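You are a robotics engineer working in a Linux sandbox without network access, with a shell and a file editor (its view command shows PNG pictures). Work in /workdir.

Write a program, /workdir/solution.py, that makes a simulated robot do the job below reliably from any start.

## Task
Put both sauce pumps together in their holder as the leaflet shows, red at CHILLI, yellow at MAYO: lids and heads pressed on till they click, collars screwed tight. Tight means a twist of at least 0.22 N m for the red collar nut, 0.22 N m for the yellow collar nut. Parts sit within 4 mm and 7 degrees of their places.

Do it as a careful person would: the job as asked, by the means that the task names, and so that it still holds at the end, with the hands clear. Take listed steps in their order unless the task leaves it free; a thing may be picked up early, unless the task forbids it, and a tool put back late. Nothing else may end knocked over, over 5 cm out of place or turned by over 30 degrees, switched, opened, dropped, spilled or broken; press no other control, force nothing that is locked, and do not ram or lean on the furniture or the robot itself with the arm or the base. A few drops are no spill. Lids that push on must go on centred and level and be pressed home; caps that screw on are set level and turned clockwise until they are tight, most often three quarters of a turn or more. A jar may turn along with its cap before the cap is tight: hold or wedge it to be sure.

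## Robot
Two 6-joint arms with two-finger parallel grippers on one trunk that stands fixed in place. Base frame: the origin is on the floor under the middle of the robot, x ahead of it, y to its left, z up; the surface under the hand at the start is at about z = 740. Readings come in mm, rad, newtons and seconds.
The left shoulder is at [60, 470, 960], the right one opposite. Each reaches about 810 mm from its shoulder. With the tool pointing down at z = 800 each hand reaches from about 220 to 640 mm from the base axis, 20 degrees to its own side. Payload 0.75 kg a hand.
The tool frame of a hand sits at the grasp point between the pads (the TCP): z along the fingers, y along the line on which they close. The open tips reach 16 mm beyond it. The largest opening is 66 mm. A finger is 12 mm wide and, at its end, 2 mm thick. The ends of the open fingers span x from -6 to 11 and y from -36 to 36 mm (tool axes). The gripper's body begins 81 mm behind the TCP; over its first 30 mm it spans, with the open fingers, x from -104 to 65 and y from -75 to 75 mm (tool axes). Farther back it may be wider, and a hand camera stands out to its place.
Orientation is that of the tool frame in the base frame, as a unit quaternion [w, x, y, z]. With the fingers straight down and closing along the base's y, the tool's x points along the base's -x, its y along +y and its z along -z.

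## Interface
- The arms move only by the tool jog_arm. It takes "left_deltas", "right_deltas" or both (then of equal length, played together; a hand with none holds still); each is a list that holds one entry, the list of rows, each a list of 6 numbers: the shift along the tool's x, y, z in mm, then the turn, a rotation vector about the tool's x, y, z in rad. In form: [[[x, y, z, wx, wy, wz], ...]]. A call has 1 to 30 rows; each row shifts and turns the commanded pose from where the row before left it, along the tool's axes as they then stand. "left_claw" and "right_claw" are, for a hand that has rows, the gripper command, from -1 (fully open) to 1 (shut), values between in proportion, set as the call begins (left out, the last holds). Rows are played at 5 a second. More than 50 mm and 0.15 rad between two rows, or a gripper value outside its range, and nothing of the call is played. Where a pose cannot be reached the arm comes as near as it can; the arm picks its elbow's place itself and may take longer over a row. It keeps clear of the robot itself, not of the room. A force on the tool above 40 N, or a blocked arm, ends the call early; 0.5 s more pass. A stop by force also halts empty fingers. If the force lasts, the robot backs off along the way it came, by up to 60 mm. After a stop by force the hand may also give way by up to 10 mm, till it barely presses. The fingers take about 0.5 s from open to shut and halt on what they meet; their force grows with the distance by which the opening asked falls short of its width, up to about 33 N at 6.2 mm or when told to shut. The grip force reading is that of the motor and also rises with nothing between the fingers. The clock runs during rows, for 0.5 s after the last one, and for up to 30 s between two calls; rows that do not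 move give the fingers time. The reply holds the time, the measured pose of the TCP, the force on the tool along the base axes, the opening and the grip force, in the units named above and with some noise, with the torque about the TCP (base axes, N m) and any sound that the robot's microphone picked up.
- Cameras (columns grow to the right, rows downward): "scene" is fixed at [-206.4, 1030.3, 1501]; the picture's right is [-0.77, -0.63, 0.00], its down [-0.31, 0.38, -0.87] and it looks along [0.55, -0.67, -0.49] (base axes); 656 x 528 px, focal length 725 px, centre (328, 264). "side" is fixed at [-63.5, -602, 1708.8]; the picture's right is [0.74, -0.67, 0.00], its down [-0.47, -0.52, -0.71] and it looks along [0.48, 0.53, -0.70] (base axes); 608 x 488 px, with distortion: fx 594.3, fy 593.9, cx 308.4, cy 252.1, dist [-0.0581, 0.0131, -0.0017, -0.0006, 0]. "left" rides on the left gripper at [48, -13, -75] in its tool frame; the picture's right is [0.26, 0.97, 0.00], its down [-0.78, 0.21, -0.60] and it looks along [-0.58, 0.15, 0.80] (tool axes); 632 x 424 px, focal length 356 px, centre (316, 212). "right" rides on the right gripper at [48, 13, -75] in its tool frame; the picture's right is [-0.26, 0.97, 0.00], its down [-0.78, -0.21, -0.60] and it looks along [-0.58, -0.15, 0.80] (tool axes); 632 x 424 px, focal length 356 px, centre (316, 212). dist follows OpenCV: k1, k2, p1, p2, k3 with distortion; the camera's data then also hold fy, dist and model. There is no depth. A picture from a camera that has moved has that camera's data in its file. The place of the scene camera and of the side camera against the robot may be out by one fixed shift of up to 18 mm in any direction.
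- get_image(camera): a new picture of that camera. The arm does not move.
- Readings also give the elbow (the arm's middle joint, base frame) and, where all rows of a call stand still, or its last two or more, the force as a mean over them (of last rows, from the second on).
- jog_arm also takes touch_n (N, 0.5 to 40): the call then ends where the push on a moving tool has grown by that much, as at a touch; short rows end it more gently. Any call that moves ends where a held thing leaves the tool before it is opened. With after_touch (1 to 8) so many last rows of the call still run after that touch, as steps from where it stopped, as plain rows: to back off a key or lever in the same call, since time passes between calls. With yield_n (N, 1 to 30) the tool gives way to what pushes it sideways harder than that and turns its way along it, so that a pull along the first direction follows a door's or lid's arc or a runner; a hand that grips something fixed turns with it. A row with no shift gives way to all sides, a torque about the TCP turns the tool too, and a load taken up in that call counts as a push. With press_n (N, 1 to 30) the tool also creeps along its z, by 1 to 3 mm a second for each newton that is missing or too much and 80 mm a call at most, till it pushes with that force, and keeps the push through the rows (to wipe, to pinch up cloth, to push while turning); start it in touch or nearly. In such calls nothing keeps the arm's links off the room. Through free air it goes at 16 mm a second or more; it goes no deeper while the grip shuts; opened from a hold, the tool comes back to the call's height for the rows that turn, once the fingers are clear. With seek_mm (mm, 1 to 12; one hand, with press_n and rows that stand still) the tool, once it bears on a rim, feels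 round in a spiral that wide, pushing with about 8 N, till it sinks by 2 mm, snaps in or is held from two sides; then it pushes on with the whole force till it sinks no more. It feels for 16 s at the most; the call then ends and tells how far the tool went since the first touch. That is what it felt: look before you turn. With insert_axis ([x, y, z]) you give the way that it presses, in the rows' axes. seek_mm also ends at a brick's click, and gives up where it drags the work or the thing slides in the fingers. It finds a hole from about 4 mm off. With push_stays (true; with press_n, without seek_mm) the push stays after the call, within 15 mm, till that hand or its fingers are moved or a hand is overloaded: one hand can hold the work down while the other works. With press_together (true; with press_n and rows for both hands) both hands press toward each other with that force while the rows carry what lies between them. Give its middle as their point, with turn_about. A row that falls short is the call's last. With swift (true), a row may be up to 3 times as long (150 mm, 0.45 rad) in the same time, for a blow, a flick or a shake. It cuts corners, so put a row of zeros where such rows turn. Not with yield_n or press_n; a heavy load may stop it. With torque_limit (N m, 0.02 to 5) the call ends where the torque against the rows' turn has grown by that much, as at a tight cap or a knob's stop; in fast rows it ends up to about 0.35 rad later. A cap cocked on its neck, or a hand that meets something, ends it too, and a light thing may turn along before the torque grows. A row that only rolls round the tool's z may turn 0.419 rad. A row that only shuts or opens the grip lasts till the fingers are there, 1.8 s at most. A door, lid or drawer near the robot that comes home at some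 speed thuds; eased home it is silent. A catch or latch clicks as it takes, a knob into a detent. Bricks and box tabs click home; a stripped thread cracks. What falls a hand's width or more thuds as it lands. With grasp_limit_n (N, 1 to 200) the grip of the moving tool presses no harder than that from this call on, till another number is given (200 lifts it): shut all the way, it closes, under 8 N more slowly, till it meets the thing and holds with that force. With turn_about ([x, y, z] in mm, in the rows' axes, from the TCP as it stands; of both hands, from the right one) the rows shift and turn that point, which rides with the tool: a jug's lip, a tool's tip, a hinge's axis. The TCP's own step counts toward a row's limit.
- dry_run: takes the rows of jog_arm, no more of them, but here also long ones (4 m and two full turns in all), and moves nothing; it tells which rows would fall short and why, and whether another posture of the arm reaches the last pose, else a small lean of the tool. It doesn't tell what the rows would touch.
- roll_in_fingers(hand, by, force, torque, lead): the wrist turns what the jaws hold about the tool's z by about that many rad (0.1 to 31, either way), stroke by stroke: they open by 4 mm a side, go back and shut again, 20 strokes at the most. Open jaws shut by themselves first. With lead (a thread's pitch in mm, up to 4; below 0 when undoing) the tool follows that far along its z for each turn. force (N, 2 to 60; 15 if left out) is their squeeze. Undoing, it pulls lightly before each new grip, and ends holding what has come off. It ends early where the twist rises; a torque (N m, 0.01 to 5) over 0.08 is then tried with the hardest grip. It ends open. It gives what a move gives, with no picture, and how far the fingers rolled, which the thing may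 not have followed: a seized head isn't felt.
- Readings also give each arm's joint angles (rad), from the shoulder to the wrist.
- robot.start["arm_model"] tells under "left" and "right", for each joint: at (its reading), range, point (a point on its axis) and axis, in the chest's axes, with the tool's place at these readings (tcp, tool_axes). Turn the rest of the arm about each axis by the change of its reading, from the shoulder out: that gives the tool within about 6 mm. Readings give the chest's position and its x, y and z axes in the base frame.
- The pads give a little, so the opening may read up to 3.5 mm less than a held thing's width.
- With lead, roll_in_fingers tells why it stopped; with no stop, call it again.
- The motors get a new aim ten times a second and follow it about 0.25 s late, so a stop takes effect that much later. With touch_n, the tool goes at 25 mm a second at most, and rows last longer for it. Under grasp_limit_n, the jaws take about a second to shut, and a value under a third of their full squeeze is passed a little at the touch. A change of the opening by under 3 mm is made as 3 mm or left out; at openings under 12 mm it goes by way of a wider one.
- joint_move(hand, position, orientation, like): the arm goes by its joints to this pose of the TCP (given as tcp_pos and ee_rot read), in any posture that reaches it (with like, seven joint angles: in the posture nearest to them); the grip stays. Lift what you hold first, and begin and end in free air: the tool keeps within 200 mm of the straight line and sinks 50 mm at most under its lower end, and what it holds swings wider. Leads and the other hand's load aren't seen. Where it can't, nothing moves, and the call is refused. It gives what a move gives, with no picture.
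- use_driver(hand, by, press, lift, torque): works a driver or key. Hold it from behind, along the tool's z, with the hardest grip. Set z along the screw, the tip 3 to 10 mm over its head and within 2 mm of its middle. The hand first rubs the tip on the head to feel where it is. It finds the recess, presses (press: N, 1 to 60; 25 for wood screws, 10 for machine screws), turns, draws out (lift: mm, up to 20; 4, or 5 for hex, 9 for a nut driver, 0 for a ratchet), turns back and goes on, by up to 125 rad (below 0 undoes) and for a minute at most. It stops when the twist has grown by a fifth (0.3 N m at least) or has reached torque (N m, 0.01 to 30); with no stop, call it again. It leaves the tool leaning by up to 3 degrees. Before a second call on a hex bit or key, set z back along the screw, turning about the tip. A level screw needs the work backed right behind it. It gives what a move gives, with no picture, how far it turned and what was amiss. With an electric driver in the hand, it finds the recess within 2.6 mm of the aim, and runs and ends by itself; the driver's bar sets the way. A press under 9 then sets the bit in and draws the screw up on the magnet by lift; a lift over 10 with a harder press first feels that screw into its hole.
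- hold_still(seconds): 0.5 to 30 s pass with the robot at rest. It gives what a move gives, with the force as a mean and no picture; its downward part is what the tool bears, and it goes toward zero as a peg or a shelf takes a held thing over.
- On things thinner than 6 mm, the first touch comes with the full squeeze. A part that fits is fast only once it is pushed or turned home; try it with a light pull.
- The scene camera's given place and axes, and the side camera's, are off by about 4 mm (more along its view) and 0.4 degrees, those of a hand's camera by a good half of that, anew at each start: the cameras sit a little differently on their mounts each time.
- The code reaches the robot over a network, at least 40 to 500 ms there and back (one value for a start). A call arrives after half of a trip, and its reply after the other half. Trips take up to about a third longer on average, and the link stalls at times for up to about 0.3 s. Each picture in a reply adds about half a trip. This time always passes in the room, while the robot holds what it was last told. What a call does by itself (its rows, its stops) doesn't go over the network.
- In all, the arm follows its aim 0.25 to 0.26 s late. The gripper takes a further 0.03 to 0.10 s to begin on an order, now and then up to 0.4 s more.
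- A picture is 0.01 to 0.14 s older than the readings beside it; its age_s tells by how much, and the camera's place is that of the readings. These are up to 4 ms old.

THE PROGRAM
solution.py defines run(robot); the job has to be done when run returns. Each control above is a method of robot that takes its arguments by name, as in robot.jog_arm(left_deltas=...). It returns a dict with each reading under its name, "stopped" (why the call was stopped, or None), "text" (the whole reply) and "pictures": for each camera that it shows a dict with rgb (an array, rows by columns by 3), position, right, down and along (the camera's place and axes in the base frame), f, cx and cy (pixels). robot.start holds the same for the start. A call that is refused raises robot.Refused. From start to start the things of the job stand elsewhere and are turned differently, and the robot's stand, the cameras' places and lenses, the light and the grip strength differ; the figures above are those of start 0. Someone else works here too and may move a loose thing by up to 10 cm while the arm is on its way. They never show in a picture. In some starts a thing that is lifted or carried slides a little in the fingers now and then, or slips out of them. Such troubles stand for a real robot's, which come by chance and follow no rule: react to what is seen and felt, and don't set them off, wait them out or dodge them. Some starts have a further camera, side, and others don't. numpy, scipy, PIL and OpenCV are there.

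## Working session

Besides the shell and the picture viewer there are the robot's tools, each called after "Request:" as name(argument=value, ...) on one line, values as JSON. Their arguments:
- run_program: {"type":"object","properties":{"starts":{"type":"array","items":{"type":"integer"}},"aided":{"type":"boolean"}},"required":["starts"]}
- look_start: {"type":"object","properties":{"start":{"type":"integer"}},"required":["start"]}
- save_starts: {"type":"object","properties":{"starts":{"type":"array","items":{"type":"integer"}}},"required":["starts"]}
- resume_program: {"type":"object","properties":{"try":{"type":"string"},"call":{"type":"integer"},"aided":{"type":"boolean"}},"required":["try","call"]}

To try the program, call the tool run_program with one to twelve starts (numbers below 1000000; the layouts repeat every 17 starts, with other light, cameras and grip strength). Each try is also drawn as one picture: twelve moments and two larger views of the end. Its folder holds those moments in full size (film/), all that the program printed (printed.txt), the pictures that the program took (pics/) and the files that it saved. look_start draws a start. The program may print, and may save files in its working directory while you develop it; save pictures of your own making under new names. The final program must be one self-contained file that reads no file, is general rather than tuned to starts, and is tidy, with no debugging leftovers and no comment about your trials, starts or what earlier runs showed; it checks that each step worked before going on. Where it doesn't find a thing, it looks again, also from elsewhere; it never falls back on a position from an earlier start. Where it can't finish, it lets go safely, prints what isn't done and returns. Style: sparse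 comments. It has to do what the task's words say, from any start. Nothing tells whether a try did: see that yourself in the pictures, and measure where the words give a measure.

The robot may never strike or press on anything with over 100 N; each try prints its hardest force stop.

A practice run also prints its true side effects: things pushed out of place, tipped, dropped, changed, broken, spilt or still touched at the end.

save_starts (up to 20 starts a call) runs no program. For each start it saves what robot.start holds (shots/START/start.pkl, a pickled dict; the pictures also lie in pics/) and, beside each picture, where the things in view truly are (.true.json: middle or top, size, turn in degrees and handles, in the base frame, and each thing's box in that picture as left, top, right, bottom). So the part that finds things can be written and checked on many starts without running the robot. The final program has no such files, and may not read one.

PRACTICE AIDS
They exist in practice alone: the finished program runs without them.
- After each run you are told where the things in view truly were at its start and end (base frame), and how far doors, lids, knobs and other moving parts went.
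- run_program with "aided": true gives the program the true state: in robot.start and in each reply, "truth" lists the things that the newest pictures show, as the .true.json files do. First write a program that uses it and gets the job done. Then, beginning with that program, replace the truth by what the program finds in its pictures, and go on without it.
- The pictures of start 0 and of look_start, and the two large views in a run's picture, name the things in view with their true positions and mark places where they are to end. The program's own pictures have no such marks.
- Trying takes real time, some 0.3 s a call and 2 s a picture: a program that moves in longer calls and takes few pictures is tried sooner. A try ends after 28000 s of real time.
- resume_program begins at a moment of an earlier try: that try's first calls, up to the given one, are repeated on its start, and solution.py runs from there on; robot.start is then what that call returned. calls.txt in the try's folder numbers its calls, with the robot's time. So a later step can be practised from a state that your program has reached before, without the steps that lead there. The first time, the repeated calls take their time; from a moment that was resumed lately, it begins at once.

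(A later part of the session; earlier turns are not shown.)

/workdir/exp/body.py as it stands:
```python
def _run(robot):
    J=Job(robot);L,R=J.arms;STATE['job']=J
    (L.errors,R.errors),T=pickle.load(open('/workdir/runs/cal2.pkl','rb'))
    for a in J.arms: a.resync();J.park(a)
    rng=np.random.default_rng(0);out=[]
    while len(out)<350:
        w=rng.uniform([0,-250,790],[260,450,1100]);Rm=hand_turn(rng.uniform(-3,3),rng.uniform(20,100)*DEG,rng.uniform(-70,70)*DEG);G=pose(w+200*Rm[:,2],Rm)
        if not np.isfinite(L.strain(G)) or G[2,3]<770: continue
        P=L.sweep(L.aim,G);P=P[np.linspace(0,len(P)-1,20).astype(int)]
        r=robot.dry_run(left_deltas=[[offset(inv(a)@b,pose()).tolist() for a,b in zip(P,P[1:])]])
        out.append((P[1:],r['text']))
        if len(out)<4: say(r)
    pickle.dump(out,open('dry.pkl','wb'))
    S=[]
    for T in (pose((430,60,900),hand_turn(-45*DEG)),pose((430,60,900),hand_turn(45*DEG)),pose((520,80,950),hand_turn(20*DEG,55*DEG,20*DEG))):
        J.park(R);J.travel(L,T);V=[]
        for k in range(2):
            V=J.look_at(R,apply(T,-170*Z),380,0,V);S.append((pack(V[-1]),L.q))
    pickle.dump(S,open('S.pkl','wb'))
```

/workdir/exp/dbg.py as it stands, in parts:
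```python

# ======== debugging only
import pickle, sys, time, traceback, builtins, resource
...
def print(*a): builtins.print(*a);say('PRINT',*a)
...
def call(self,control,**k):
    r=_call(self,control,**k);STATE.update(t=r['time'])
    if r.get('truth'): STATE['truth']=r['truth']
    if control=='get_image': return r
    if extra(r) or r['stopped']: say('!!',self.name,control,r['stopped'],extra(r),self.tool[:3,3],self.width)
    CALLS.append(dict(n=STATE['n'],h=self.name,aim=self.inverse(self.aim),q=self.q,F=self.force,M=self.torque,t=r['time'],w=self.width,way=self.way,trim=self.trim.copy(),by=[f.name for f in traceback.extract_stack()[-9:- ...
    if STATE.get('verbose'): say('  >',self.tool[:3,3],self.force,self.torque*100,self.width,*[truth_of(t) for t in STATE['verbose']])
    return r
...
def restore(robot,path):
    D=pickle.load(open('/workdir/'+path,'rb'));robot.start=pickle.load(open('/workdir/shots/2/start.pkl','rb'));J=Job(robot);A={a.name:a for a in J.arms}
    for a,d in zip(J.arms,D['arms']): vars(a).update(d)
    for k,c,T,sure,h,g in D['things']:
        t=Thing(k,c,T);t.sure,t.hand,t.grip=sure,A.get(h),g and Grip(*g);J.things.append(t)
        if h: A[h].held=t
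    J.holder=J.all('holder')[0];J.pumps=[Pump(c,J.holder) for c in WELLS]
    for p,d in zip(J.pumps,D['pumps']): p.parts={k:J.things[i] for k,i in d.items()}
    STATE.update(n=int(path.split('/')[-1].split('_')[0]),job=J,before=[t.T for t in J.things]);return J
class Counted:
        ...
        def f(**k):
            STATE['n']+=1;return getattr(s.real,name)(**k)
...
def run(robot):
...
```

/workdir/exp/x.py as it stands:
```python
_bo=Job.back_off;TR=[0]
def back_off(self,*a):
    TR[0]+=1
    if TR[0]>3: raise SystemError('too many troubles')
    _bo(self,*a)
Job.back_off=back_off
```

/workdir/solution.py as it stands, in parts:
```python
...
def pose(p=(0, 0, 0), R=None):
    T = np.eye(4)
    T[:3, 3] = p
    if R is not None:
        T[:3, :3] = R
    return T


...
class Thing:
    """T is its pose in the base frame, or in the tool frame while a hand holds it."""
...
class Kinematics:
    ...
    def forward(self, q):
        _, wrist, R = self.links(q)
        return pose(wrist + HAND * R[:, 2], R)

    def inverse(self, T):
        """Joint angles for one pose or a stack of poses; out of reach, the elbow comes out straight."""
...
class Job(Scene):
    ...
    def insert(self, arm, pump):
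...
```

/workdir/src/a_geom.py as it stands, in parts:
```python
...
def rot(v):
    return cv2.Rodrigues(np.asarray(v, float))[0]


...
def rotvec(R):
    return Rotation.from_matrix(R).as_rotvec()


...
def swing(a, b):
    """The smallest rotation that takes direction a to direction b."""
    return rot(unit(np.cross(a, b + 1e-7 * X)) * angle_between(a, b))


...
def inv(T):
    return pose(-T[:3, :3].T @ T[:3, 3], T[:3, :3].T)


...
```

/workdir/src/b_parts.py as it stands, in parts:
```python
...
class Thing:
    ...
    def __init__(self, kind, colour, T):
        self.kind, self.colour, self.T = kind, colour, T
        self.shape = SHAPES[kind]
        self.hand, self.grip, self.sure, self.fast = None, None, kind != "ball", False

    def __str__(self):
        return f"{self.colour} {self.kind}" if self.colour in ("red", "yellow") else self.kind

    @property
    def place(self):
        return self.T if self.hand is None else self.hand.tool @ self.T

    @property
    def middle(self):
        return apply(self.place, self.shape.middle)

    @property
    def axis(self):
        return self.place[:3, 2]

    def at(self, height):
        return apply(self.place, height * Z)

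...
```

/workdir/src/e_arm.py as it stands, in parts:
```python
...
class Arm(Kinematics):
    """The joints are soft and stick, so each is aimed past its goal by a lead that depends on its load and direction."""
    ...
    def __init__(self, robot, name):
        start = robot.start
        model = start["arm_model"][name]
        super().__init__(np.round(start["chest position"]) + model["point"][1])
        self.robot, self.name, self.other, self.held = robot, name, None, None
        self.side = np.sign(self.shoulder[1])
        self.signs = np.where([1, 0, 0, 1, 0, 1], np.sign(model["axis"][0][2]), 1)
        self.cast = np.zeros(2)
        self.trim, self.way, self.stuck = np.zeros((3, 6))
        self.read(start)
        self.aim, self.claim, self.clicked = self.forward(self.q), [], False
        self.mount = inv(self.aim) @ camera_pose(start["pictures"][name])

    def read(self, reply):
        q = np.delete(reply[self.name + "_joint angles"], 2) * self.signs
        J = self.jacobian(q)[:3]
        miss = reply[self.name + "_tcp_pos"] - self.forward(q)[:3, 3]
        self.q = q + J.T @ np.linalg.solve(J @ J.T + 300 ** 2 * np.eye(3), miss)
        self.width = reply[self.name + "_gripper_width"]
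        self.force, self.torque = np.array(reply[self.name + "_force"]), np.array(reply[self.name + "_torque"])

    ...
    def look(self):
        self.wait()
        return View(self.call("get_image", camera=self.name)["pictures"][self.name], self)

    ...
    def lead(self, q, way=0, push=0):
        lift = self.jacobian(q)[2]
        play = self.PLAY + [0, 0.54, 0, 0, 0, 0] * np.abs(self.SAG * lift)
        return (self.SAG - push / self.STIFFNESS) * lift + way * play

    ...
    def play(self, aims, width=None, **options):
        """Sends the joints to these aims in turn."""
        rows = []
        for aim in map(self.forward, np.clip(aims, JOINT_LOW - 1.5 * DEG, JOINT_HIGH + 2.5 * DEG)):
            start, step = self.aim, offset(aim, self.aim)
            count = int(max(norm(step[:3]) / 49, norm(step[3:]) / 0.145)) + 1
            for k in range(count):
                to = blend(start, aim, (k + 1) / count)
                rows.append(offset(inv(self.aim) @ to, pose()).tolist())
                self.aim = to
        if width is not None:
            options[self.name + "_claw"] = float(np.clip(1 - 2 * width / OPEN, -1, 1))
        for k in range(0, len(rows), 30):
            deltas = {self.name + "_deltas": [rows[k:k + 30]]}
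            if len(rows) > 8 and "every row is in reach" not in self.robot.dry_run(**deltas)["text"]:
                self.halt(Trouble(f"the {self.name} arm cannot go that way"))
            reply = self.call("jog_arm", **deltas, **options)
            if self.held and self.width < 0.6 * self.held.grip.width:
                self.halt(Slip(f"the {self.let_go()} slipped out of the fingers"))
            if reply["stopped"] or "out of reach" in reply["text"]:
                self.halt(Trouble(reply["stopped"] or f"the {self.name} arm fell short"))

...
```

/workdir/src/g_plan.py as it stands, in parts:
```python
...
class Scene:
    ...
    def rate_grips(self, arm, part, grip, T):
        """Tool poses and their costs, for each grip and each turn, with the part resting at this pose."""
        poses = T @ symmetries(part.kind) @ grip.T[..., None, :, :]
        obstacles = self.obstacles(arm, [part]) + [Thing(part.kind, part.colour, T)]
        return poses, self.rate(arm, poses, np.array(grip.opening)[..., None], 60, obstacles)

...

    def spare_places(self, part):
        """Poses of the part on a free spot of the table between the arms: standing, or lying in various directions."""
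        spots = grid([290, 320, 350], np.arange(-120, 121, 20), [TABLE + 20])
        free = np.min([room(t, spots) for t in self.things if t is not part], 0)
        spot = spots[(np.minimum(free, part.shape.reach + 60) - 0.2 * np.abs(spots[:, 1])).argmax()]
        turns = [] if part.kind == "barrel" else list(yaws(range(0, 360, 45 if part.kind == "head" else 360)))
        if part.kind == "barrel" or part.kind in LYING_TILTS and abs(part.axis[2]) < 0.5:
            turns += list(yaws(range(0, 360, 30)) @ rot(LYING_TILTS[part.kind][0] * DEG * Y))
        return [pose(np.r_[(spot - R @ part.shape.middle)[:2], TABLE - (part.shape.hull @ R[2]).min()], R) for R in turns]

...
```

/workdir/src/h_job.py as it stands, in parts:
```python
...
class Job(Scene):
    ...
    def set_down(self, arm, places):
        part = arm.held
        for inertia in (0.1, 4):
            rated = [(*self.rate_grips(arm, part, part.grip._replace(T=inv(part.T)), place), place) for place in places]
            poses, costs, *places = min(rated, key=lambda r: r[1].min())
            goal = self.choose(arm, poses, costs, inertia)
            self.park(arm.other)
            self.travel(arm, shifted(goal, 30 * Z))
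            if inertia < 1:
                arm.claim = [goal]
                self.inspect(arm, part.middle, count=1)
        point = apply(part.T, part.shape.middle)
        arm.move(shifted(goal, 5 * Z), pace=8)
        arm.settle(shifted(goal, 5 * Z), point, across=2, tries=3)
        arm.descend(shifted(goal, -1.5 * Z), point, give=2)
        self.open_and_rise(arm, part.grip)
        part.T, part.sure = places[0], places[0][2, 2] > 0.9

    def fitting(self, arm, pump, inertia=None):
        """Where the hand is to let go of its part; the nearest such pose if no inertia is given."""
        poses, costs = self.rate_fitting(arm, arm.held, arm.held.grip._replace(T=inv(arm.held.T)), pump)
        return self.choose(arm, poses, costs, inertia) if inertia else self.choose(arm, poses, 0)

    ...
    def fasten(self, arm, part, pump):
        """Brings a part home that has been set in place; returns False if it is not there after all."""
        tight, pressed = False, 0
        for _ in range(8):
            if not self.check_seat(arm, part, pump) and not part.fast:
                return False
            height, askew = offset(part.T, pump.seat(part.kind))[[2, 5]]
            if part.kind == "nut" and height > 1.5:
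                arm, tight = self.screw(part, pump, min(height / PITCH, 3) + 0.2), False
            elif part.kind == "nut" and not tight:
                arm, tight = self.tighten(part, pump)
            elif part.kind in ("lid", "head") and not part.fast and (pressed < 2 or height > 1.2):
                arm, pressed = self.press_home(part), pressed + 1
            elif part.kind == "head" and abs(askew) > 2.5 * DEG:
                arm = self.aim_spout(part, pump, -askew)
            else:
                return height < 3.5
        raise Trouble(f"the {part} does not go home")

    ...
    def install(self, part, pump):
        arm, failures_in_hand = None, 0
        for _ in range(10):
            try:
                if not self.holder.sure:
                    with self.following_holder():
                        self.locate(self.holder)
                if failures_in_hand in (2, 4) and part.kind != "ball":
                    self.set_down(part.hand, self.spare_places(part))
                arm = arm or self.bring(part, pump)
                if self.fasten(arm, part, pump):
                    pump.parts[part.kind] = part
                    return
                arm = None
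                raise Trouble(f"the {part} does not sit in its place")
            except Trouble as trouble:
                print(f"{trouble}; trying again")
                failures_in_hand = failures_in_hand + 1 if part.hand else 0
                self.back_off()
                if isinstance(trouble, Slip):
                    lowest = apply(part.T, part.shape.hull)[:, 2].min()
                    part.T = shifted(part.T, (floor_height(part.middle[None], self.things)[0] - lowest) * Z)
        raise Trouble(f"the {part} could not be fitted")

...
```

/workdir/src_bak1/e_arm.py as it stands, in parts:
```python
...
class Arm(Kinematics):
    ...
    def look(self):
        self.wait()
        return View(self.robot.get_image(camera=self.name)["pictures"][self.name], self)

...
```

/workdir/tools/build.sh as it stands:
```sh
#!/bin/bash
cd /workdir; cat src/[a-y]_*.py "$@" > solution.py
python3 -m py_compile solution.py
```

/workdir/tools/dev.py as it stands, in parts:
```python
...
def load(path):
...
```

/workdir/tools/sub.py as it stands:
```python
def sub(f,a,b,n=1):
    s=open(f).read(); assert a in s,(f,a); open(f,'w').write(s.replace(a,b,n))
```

Request:
run_program(starts=[11,12,0,5,3,9], aided=true)

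```text
start 11: the program ran to its end; ended at 8 s after 8 calls; force stops 0; side effects: none; picture: runs/034_start11/film.png
truly, at the start (base frame, mm): twin pump holder middle [456.0, 29.0, 767.0], turned -115.0 degrees; red banded jar middle [661.0, 371.0, 803.0], turned -90.0 degrees; pump barrel middle [566.0, 385.0, 812.0], turned -90.0 degrees; valve ball middle [382.0, 221.0, 747.0], turned 105.0 degrees; return spring middle [519.0, 219.0, 772.0], turned 135.0 degrees; red plunger middle [579.0, -406.0, 786.0], turned -90.0 degrees; yellow banded jar middle [661.0, -319.0, 803.0], turned -90.0 degrees; pump barrel middle [566.0, -305.0, 812.0], turned -90.0 degrees; valve ball middle [389.0, -397.0, 747.0], turned 16.0 degrees; return spring middle [535.0, -469.0, 772.0], turned -89.0 degrees; yellow plunger middle [527.0, 327.0, 786.0], turned 42.0 degrees; red jar lid middle [670.0, -425.0, 762.0], turned -88.0 degrees; red collar nut middle [466.0, 383.0, 759.0], turned -90.0 degrees; red spout head middle [340.0, 282.0, 753.0], turned -94.0 degrees; yellow jar lid middle [661.0, 259.0, 762.0], turned -90.0 degrees; yellow collar nut middle [497.0, -314.0, 759.0], turned 163.0 degrees
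truly, at the end (base frame, mm): twin pump holder middle [456.0, 29.0, 767.0], turned -115.0 degrees; red banded jar middle [661.0, 371.0, 803.0], turned -90.0 degrees; pump barrel middle [566.0, 385.0, 812.0], turned -90.0 degrees; valve ball middle [382.0, 221.0, 747.0], turned 105.0 degrees; return spring middle [519.0, 219.0, 772.0], turned 135.0 degrees; red plunger middle [579.0, -406.0, 786.0], turned -90.0 degrees; yellow banded jar middle [661.0, -319.0, 803.0], turned -90.0 degrees; pump barrel middle [566.0, -305.0, 812.0], turned -90.0 degrees; valve ball middle [389.0, -397.0, 747.0], turned 16.0 degrees; return spring middle [535.0, -469.0, 772.0], turned -89.0 degrees; yellow plunger middle [527.0, 327.0, 786.0], turned 42.0 degrees; red jar lid middle [670.0, -425.0, 762.0], turned -88.0 degrees; red collar nut middle [466.0, 383.0, 759.0], turned -90.0 degrees; red spout head middle [340.0, 282.0, 753.0], turned -94.0 degrees; yellow jar lid middle [661.0, 259.0, 762.0], turned -90.0 degrees; yellow collar nut middle [497.0, -314.0, 759.0], turned 163.0 degrees
CRASH KeyError('time')

start 12: the program ran to its end; ended at 10 s after 8 calls; force stops 0; side effects: none; picture: runs/034_start12/film.png
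truly, at the start (base frame, mm): twin pump holder middle [508.0, 21.0, 767.0], turned -85.0 degrees; red banded jar middle [661.0, 421.0, 803.0], turned -90.0 degrees; pump barrel middle [566.0, 435.0, 812.0], turned -90.0 degrees; valve ball middle [430.0, 422.0, 755.0], turned 97.0 degrees; return spring middle [587.0, 382.0, 772.0], turned 75.0 degrees; red plunger middle [540.0, -314.0, 786.0], turned -19.0 degrees; yellow banded jar middle [661.0, -269.0, 803.0], turned -90.0 degrees; pump barrel middle [566.0, -255.0, 812.0], turned -90.0 degrees; valve ball middle [487.0, -260.0, 755.0], turned 44.0 degrees; return spring middle [566.0, -395.0, 772.0], turned -90.0 degrees; yellow plunger middle [522.0, 382.0, 786.0], turned -55.0 degrees; red jar lid middle [661.0, -381.0, 762.0], turned -90.0 degrees; red collar nut middle [466.0, 433.0, 759.0], turned -90.0 degrees; red spout head middle [475.0, 294.0, 761.0], turned 164.0 degrees; yellow jar lid middle [661.0, 309.0, 762.0], turned -90.0 degrees; yellow collar nut middle [343.0, -285.0, 751.0], turned 124.0 degrees
truly, at the end (base frame, mm): twin pump holder middle [508.0, 21.0, 767.0], turned -85.0 degrees; red banded jar middle [661.0, 421.0, 803.0], turned -90.0 degrees; pump barrel middle [566.0, 435.0, 812.0], turned -90.0 degrees; valve ball middle [430.0, 422.0, 755.0], turned 97.0 degrees; return spring middle [587.0, 382.0, 772.0], turned 75.0 degrees; red plunger middle [540.0, -314.0, 786.0], turned -19.0 degrees; yellow banded jar middle [661.0, -269.0, 803.0], turned -90.0 degrees; pump barrel middle [566.0, -255.0, 812.0], turned -90.0 degrees; valve ball middle [487.0, -260.0, 755.0], turned 44.0 degrees; return spring middle [566.0, -395.0, 772.0], turned -90.0 degrees; yellow plunger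 middle [522.0, 382.0, 786.0], turned -55.0 degrees; red jar lid middle [661.0, -381.0, 762.0], turned -90.0 degrees; red collar nut middle [466.0, 433.0, 759.0], turned -90.0 degrees; red spout head middle [475.0, 294.0, 761.0], turned 164.0 degrees; yellow jar lid middle [661.0, 309.0, 762.0], turned -90.0 degrees; yellow collar nut middle [343.0, -285.0, 751.0], turned 124.0 degrees
CRASH KeyError('time')

start 0: the program ran to its end; ended at 9 s after 7 calls; force stops 0; side effects: none; picture: runs/034_start0/film.png
truly, at the start (base frame, mm): twin pump holder middle [480.0, 108.0, 767.0], turned 151.0 degrees; red banded jar middle [717.0, 480.0, 803.0], turned 92.0 degrees; pump barrel middle [616.0, 485.0, 812.0], turned -90.0 degrees; valve ball middle [440.0, 281.0, 747.0], turned 23.0 degrees; return spring middle [609.0, 365.0, 772.0], turned 12.0 degrees; red plunger middle [624.0, -144.0, 778.0], turned 7.0 degrees; yellow banded jar middle [711.0, -219.0, 803.0], turned -90.0 degrees; pump barrel middle [625.0, -251.0, 769.0], turned -33.0 degrees; valve ball middle [488.0, -230.0, 755.0], turned 167.0 degrees; return spring middle [584.0, -372.0, 772.0], turned 57.0 degrees; yellow plunger middle [616.0, 415.0, 786.0], turned -90.0 degrees; red jar lid middle [711.0, -331.0, 762.0], turned -90.0 degrees; red collar nut middle [516.0, 483.0, 759.0], turned -90.0 degrees; red spout head middle [340.0, 312.0, 753.0], turned -114.0 degrees; yellow jar lid middle [711.0, 359.0, 762.0], turned -90.0 degrees; yellow collar nut middle [336.0, -182.0, 751.0], turned -171.0 degrees
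truly, at the end (base frame, mm): twin pump holder middle [480.0, 108.0, 767.0], turned 151.0 degrees; red banded jar middle [717.0, 480.0, 803.0], turned 92.0 degrees; pump barrel middle [616.0, 485.0, 812.0], turned -90.0 degrees; valve ball middle [440.0, 281.0, 747.0], turned 23.0 degrees; return spring middle [609.0, 365.0, 772.0], turned 12.0 degrees; red plunger middle [624.0, -144.0, 778.0], turned 7.0 degrees; yellow banded jar middle [711.0, -219.0, 803.0], turned -90.0 degrees; pump barrel middle [625.0, -251.0, 769.0], turned -33.0 degrees; valve ball middle [488.0, -230.0, 755.0], turned 167.0 degrees; return spring middle [584.0, -372.0, 772.0], turned 57.0 degrees; yellow plunger middle [616.0, 415.0, 786.0], turned -90.0 degrees; red jar lid middle [711.0, -331.0, 762.0], turned -90.0 degrees; red collar nut middle [516.0, 483.0, 759.0], turned -90.0 degrees; red spout head middle [340.0, 312.0, 753.0], turned -114.0 degrees; yellow jar lid middle [711.0, 359.0, 762.0], turned -90.0 degrees; yellow collar nut middle [336.0, -182.0, 751.0], turned -171.0 degrees
CRASH KeyError('time')

start 5: the program ran to its end; ended at 9 s after 7 calls; force stops 0; side effects: none; picture: runs/034_start5/film.png
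truly, at the start (base frame, mm): twin pump holder middle [495.0, -77.0, 767.0], turned -83.0 degrees; red banded jar middle [661.0, 321.0, 803.0], turned -90.0 degrees; pump barrel middle [559.0, 362.0, 763.0], turned 86.0 degrees; valve ball middle [434.0, 110.0, 747.0], turned -81.0 degrees; return spring middle [545.0, 216.0, 772.0], turned -138.0 degrees; red plunger middle [566.0, -425.0, 786.0], turned -90.0 degrees; yellow banded jar middle [661.0, -369.0, 803.0], turned -90.0 degrees; pump barrel middle [535.0, -335.0, 767.0], turned 148.0 degrees; valve ball middle [396.0, -404.0, 747.0], turned -71.0 degrees; return spring middle [566.0, -495.0, 772.0], turned -90.0 degrees; yellow plunger middle [515.0, 280.0, 786.0], turned 89.0 degrees; red jar lid middle [661.0, -481.0, 762.0], turned -90.0 degrees; red collar nut middle [466.0, 333.0, 759.0], turned -90.0 degrees; red spout head middle [349.0, 328.0, 753.0], turned -96.0 degrees; yellow jar lid middle [661.0, 209.0, 762.0], turned -90.0 degrees; yellow collar nut middle [498.0, -495.0, 759.0], turned 100.0 degrees
truly, at the end (base frame, mm): twin pump holder middle [495.0, -77.0, 767.0], turned -83.0 degrees; red banded jar middle [661.0, 321.0, 803.0], turned -90.0 degrees; pump barrel middle [559.0, 362.0, 763.0], turned 86.0 degrees; valve ball middle [434.0, 110.0, 747.0], turned -81.0 degrees; return spring middle [545.0, 216.0, 772.0], turned -138.0 degrees; red plunger middle [566.0, -425.0, 786.0], turned -90.0 degrees; yellow banded jar middle [661.0, -369.0, 803.0], turned -90.0 degrees; pump barrel middle [535.0, -335.0, 767.0], turned 148.0 degrees; valve ball middle [396.0, -404.0, 747.0], turned -71.0 degrees; return spring middle [566.0, -495.0, 772.0], turned -90.0 degrees; yellow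 plunger middle [515.0, 280.0, 786.0], turned 89.0 degrees; red jar lid middle [661.0, -481.0, 762.0], turned -90.0 degrees; red collar nut middle [466.0, 333.0, 759.0], turned -90.0 degrees; red spout head middle [349.0, 328.0, 753.0], turned -96.0 degrees; yellow jar lid middle [661.0, 209.0, 762.0], turned -90.0 degrees; yellow collar nut middle [498.0, -495.0, 759.0], turned 100.0 degrees
CRASH KeyError('time')

start 3: the program ran to its end; ended at 9 s after 7 calls; force stops 0; side effects: none; picture: runs/034_start3/film.png
truly, at the start (base frame, mm): twin pump holder middle [489.0, -72.0, 767.0], turned 18.0 degrees; red banded jar middle [711.0, 421.0, 803.0], turned -90.0 degrees; pump barrel middle [593.0, 461.0, 772.0], turned -168.0 degrees; valve ball middle [533.0, 213.0, 747.0], turned -150.0 degrees; return spring middle [637.0, 281.0, 772.0], turned -173.0 degrees; red plunger middle [616.0, -325.0, 786.0], turned -90.0 degrees; yellow banded jar middle [711.0, -269.0, 803.0], turned -90.0 degrees; pump barrel middle [616.0, -255.0, 812.0], turned -90.0 degrees; valve ball middle [464.0, -316.0, 764.0], turned 62.0 degrees; return spring middle [605.0, -473.0, 750.0], turned 177.0 degrees; yellow plunger middle [579.0, 327.0, 786.0], turned 168.0 degrees; red jar lid middle [711.0, -381.0, 762.0], turned -90.0 degrees; red collar nut middle [516.0, 433.0, 759.0], turned -90.0 degrees; red spout head middle [433.0, 228.0, 753.0], turned 57.0 degrees; yellow jar lid middle [711.0, 309.0, 762.0], turned -90.0 degrees; yellow collar nut middle [550.0, -284.0, 759.0], turned -12.0 degrees
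truly, at the end (base frame, mm): twin pump holder middle [489.0, -72.0, 767.0], turned 18.0 degrees; red banded jar middle [711.0, 421.0, 803.0], turned -90.0 degrees; pump barrel middle [593.0, 461.0, 772.0], turned -168.0 degrees; valve ball middle [533.0, 213.0, 747.0], turned -150.0 degrees; return spring middle [637.0, 281.0, 772.0], turned -173.0 degrees; red plunger middle [616.0, -325.0, 786.0], turned -90.0 degrees; yellow banded jar middle [711.0, -269.0, 803.0], turned -90.0 degrees; pump barrel middle [616.0, -255.0, 812.0], turned -90.0 degrees; return spring middle [605.0, -473.0, 750.0], turned 177.0 degrees; yellow plunger middle [579.0, 327.0, 786.0], turned 168.0 degrees; red jar lid middle [711.0, -381.0, 762.0], turned -90.0 degrees; red collar nut middle [516.0, 433.0, 759.0], turned -90.0 degrees; red spout head middle [433.0, 228.0, 753.0], turned 57.0 degrees; yellow jar lid middle [711.0, 309.0, 762.0], turned -90.0 degrees; yellow collar nut middle [550.0, -284.0, 759.0], turned -12.0 degrees; yellow spout head middle [308.0, -372.0, 753.0], turned -91.0 degrees
CRASH KeyError('time')

start 9: the program ran to its end; ended at 8 s after 7 calls; force stops 0; side effects: none; picture: runs/034_start9/film.png
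truly, at the start (base frame, mm): twin pump holder middle [543.0, -69.0, 767.0], turned -91.0 degrees; red banded jar middle [692.0, 395.0, 803.0], turned -87.0 degrees; pump barrel middle [597.0, 404.0, 812.0], turned -87.0 degrees; valve ball middle [465.0, 138.0, 747.0], turned -159.0 degrees; return spring middle [608.0, 239.0, 772.0], turned 89.0 degrees; red plunger middle [567.0, -447.0, 786.0], turned -29.0 degrees; yellow banded jar middle [711.0, -319.0, 803.0], turned -90.0 degrees; pump barrel middle [595.0, -279.0, 764.0], turned -27.0 degrees; valve ball middle [542.0, -342.0, 755.0], turned 16.0 degrees; return spring middle [619.0, -474.0, 772.0], turned -62.0 degrees; yellow plunger middle [564.0, 335.0, 786.0], turned -15.0 degrees; red jar lid middle [711.0, -431.0, 762.0], turned -90.0 degrees; red collar nut middle [481.0, 409.0, 759.0], turned 179.0 degrees; red spout head middle [454.0, 287.0, 761.0], turned -105.0 degrees; yellow jar lid middle [697.0, 283.0, 762.0], turned -87.0 degrees; yellow collar nut middle [299.0, -344.0, 751.0], turned 5.0 degrees
truly, at the end (base frame, mm): twin pump holder middle [543.0, -69.0, 767.0], turned -91.0 degrees; red banded jar middle [692.0, 395.0, 803.0], turned -87.0 degrees; pump barrel middle [597.0, 404.0, 812.0], turned -87.0 degrees; valve ball middle [465.0, 138.0, 747.0], turned -159.0 degrees; return spring middle [608.0, 239.0, 772.0], turned 89.0 degrees; red plunger middle [567.0, -447.0, 786.0], turned -29.0 degrees; yellow banded jar middle [711.0, -319.0, 803.0], turned -90.0 degrees; pump barrel middle [595.0, -279.0, 764.0], turned -27.0 degrees; valve ball middle [542.0, -342.0, 755.0], turned 16.0 degrees; return spring middle [619.0, -474.0, 772.0], turned -62.0 degrees; yellow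 plunger middle [564.0, 335.0, 786.0], turned -15.0 degrees; red jar lid middle [711.0, -431.0, 762.0], turned -90.0 degrees; red collar nut middle [481.0, 409.0, 759.0], turned 179.0 degrees; red spout head middle [454.0, 287.0, 761.0], turned -105.0 degrees; yellow jar lid middle [697.0, 283.0, 762.0], turned -87.0 degrees; yellow collar nut middle [299.0, -344.0, 751.0], turned 5.0 degrees
CRASH KeyError('time')
```

```bash
cd /workdir && python3 - <<'E'
import sys; sys.path.insert(0,'tools')
from sub import sub
sub('src/e_arm.py','self.call("get_image", camera=self.name)','self.robot.get_image(camera=self.name)')
E
cat > tools/mock.py <<'E'
# control-flow smoke test of solution.py: ideal joints, stubbed vision.  mock.py SCENE [trouble probability] [seed]
import sys,os,pickle,random
os.makedirs('/tmp/mock',exist_ok=True);os.chdir('/tmp/mock')
src=open('/workdir/solution.py').read();main,mark,rest=src.partition('# ======== debugging only')
exec(compile(main,'/workdir/solution.py','exec'))
st=pickle.load(open('/workdir/shots/2/start.pkl','rb'));e,c,TT=pickle.load(open(f'/workdir/runs/scene{sys.argv[1]}.pkl','rb'))
PT=float(sys.argv[2]) if len(sys.argv)>2 else 0;random.seed(int(sys.argv[3]) if len(sys.argv)>3 else 0)
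ARMS={};JOB=[];N=[0,0]
_ai=Arm.__init__
def ai(s,*a): _ai(s,*a);ARMS[s.name]=s;s.gw=0;s.push=0
Arm.__init__=ai
_fo=Arm.follow
def fo(s,path,push=0,**k): s.push=push;_fo(s,path,push,**k)
Arm.follow=fo
_sh=Job.shut
def sh(s,arm,grip): arm.gw=grip.width;_sh(s,arm,grip)
Job.shut=sh
def recognise(arms,views):
    for a,x,y in zip(arms,e,c): a.errors,a.cast=x,y
    return [Thing(k,col,T@pose(7*Z*(k=='ball'))) for k,col,T in TT]
def keep(f,things_of,result):
    def g(*a,**k):
        ts=things_of(a);T=[t.T for t in ts]
        if random.random()<.03: f(*a,**k)
        for t,x in zip(ts,T): t.T=x
        return result(ts)
    return g
align=keep(align,lambda a:a[0],lambda ts:None);fit=keep(fit,lambda a:list(a[0]),lambda ts:dict.fromkeys(ts,(.1 if random.random()<3*PT else .7,100)));match=keep(match,lambda a:[a[0]],lambda ts:.1 if random.random()<5*PT else .7)
for n in ('bore_shows',):
    if n in globals(): globals()[n]=keep(globals()[n],lambda a:[],lambda ts:random.random()>20*PT)
class Robot:
    start=st
    class Refused(Exception): pass
    def reply(s,name,k):
        a=ARMS[name];N[0]+=1;aim=a.inverse(a.aim);mid=aim-a.lead(aim,0,a.push);pl=a.lead(aim,1)-a.lead(aim);q=np.clip(a.q,mid-pl,mid+pl);w=a.width
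        if name+'_claw' in k:
            w=(1-k[name+'_claw'])*33
            if w==0: w=a.gw
            a.gw=0
        bad=random.random()<PT and 'hand' not in k
        if a.held and random.random()<PT: w=0
        return {'time':N[0],'stopped':'force' if bad else None,'text':'heard: a click' if a.push>14 and random.random()<.3 else 'time',name+'_joint angles':np.insert(q*a.signs,2,0),name+'_tcp_pos':a.forward(q)[:3,3],
            name+'_gripper_width':w,name+'_force':[0,0,0],name+'_torque':[0,0,.5*(45<w<52)]}
    def jog_arm(s,**k): return s.reply('left' if 'left_deltas' in k else 'right',k)
    def joint_move(s,**k): return s.reply(k['hand'],k)
    def dry_run(s,**k): N[0]+=1;return {'text':'every row is in reach'}
    def get_image(s,camera):
        N[1]+=1;a=ARMS[camera];T=a.forward(a.q)@a.mount
        return {'pictures':{camera:dict(st['pictures'][camera],position=T[:3,3],right=T[:3,0],down=T[:3,1],along=T[:3,2])}}
exec(compile('\n'*main.count('\n')+mark+rest,'/workdir/solution.py','exec'))
if 'TR' in globals(): TR[0]=-999
run(Robot());print('calls',N)
E
tools/build.sh exp/dbg.py exp/x.py; time python3 tools/mock.py 114; tail -12 /tmp/mock/log.txt | cut -c1-200
```

```text
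the yellow head does not sit in its place; trying again
Both pumps are assembled.
calls [1151, 205]
1343       > [511.5 -40.1 962.1] [0 0 0] [0. 0. 0.] 32.3  
1344       > [512.9 -38.9 962.9] [0 0 0] [0. 0. 0.] 32.3  
1346   fasten right yellow head 
1351      match yellow head 0.70 d[0. 0. 0. 0. 0. 0.] 
1351     confirm yellow head (0) True
1351     fit head 0.70/100 d[0. 0. 0. 0. 0. 0.] | holder 0.70/100 d[0. 0. 0. 0. 0. 0.] | lid 0.70/100 d[0. 0. 0. 0. 0. 0.] | barrel 0.70/100 d[0. 0. 0. 0. 0. 0.] | plunger 0.70/100 d[0. 0. 0. 0. 0. 0.
1351      match yellow head 0.70 d[0. 0. 0. 0. 0. 0.] 
1351     confirm yellow head (0) True
1351    check_seat right yellow head (5) True [-0.1 -0.2  3.1 -0.  -0.   0. ]
1351  PRINT Both pumps are assembled.
1356  END t=1151 cpu=34 mem=161
1356  PRINT calls [1151, 205]
real	0m34.312s
user	0m33.368s
sys	0m0.924s
```

```bash
cd /workdir && sed -i 's/                return height < 3.5/                return part.fast or height < 3.5/' src/h_job.py && tools/build.sh exp/dbg.py exp/x.py; for k in 1 2; do python3 tools/mock.py $((101+k*4)) 0.008 $k | cut -c1-70 | sort | uniq -c; grep -A25 Traceback /tmp/mock/log.txt | tail -12; done
```

```text
      1 Not finished: the barrel could not be fitted.
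      1 calls [347, 84]
      9 no grip brings the barrel to its place; trying again
      1 the barrel slipped out of the fingers; trying again
      1 Not finished: the barrel could not be fitted.
      1 calls [401, 84]
      1 force; trying again
     10 the left hand has no room there; trying again
      1 the red lid is no longer where it was; trying again
```

```bash
cd /workdir && grep -n -B12 -A22 "PRINT force" /tmp/mock/log.txt | cut -c1-120
```

```text
44- 158    confirm yellow jar (0) True
45- 159     settle  (0) [ 0.1 -0.   0.1 -0.  -0.   0. ]
46- 160     settle  (0) [ 0.1  0.1  0.1 -0.  -0.   0. ]
47- 160    reach_round right (2) lean 16 miss [0.  0.1 0.1]
48- 161    shut right (1) 3.1
49- 162   insert right 
50- 179     match yellow jar 0.70 d[0. 0. 0. 0. 0. 0.] 
51- 179     fit jar 0.70/100 d[0. 0. 0. 0. 0. 0.] | holder 0.70/100 d[0. 0. 0. 0. 0. 0.] slack [0. 0. 0.] [0. 0. 0.] [0.
52- 179    inspect right (13) lean 16
53- 179    feed right holder 0 1.1 
54- 180     settle  (0) [ 0.2 -0.1  0.1 -0.  -0.   0. ]
55- 181      !! right jog_arm force [] [456.1 -72.9 896. ] 3.1
56: 182   PRINT force; trying again
57- 182   back_off  
58- 183   insert right 
59- 199     match yellow jar 0.70 d[0. 0. 0. 0. 0. 0.] 
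60- 199     fit jar 0.70/100 d[0. 0. 0. 0. 0. 0.] | holder 0.70/100 d[0. 0. 0. 0. 0. 0.] slack [0. 0. 0.] [0. 0. 0.] [0.
61- 199    inspect right (13) lean 16
62- 199    feed right holder 0 1.1 
63- 200     settle  (0) [ 0.2 -0.1  0.1 -0.  -0.   0. ]
64- 201     dip 790.9787119855325 (1) 0.1 F[0 0 0] 
65- 202     descend  (1) [ 0.2 -0.   0.1] F[0 0 0] 
66- 205    descend  (3) [ 0.1 -0.   0.1] F[0 0 0] 
67- 209     match yellow jar 0.70 d[0. 0. 0. 0. 0. 0.] 
68- 209     fit jar 0.70/100 d[0. 0. 0. 0. 0. 0.] | holder 0.70/100 d[0. 0. 0. 0. 0. 0.] slack [0. 0. 0.] [0. 0. 0.]
69- 209    inspect right (4) lean 16
70- 211   fasten right yellow jar 
71- 220      match yellow jar 0.70 d[0. 0. 0. 0. 0. 0.] 
72- 220     confirm yellow jar (0) True
73- 220     fit jar 0.70/100 d[0. 0. 0. 0. 0. 0.] | holder 0.70/100 d[0. 0. 0. 0. 0. 0.] slack [0. 0. 0.] [0. 0. 0.]
74- 220      match yellow jar 0.70 d[0. 0. 0. 0. 0. 0.] 
75- 220     confirm yellow jar (0) True
76- 220    check_seat right yellow jar (9) True [  -0.1    0.    -0.1   -0.     0.  -120. ]
77- 220  install red lid [t=176]
78- 220   take right red lid 
```

```bash
cd /workdir && grep -n -m1 -B14 -A8 "PRINT the left hand has no room" /tmp/mock/log.txt | cut -c1-110
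```

```text
218- 455    check_seat right barrel (7) True [0. 0. 0. 0. 0. 0.]
219- 455  install barrel [t=375]
220- 455   take left barrel 
221- 463     match barrel 0.70 d[0. 0. 0. 0. 0. 0.] 
222- 463    confirm barrel (0) True
223- 464     settle  (0) [ 0.  -0.1  0.1 -0.  -0.   0. ]
224- 465     settle  (0) [ 0.  -0.1  0.1 -0.  -0.   0. ]
225- 465    reach_round left (2) lean 32 miss [ 0.  -0.1  0.1]
226- 466    shut left (1) 37.4
227- 467   insert left 
228- 481     match barrel 0.10 d[0. 0. 0. 0. 0. 0.] 
229- 481     match barrel 0.70 d[0. 0. 0. 0. 0. 0.] 
230- 481     fit barrel 0.70/100 d[-23.7   0.   11.4   0.  -12.    0. ] | holder 0.70/100 d[0. 0. 0. 0. 0. 0.]
231- 481    inspect left (11) lean 32
232: 481   PRINT the left hand has no room there; trying again
233- 481   back_off  
234- 481   insert left 
235- 481   PRINT the left hand has no room there; trying again
236- 481   back_off  
237- 481   set_down left 
238- 481   PRINT the left hand has no room there; trying again
239- 481   back_off  
240- 481   insert left 
```

```bash
cd /workdir && python3 - <<'E'
import sys; sys.path.insert(0,'tools')
from sub import sub
sub('src/b_parts.py','''    def at(self''','''    @property
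    def hold(self):
        return self.grip._replace(T=inv(self.T))

    def at(self''')
f='src/h_job.py'
sub(f,'part.grip._replace(T=inv(part.T))','part.hold')
sub(f,'arm.held.grip._replace(T=inv(arm.held.T))','arm.held.hold')
sub(f,'places[0][2, 2] > 0.9','places[0][2, 2] > 0.9999 and part.kind != "ball"')
sub(f,'''    def fitting(self''','''    def put_aside(self, arm):
        """Sets the held part down on a free spot, as nearly at rest as the hand can turn it."""
        for share in (1, 0.7, 0.4, 0):
            places = self.spare_places(arm.held, share)
            if any(np.isfinite(self.rate_grips(arm, arm.held, arm.held.hold, place)[1].min()) for place in places):
                break
        self.set_down(arm, places)

    def fitting(self''')
sub(f,'self.set_down(part.hand, self.spare_places(part))','self.put_aside(part.hand)')
f='src/g_plan.py'
sub(f,'def spare_places(self, part):','def spare_places(self, part, share=1):')
sub(f,'''        return [pose(np.r_[(spot''','''        turns = [rot((1 - share) * rotvec(swing(R[:, 2], part.axis))) @ R for R in turns]
        return [pose(np.r_[(spot''')
E
tools/build.sh exp/dbg.py exp/x.py; for k in 2 3; do python3 tools/mock.py $((101+k*4)) 0.008 $k | cut -c1-70 | sort | uniq -c; grep -A25 Traceback /tmp/mock/log.txt | tail -12; done
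```

```text
      1 Not finished: the ball could not be fitted.
      1 calls [641, 136]
      1 force; trying again
      9 no grip brings the ball to its place; trying again
      1 the ball slipped out of the fingers; trying again
      2 the left hand has no room there; trying again
      1 the red lid is no longer where it was; trying again
      1 Not finished: the red head could not be fitted.
      1 calls [1299, 226]
      8 force; trying again
      9 no grip brings the red head to its place; trying again
      2 the holder is no longer where it was; trying again
      1 the red head slipped out of the fingers; trying again
```

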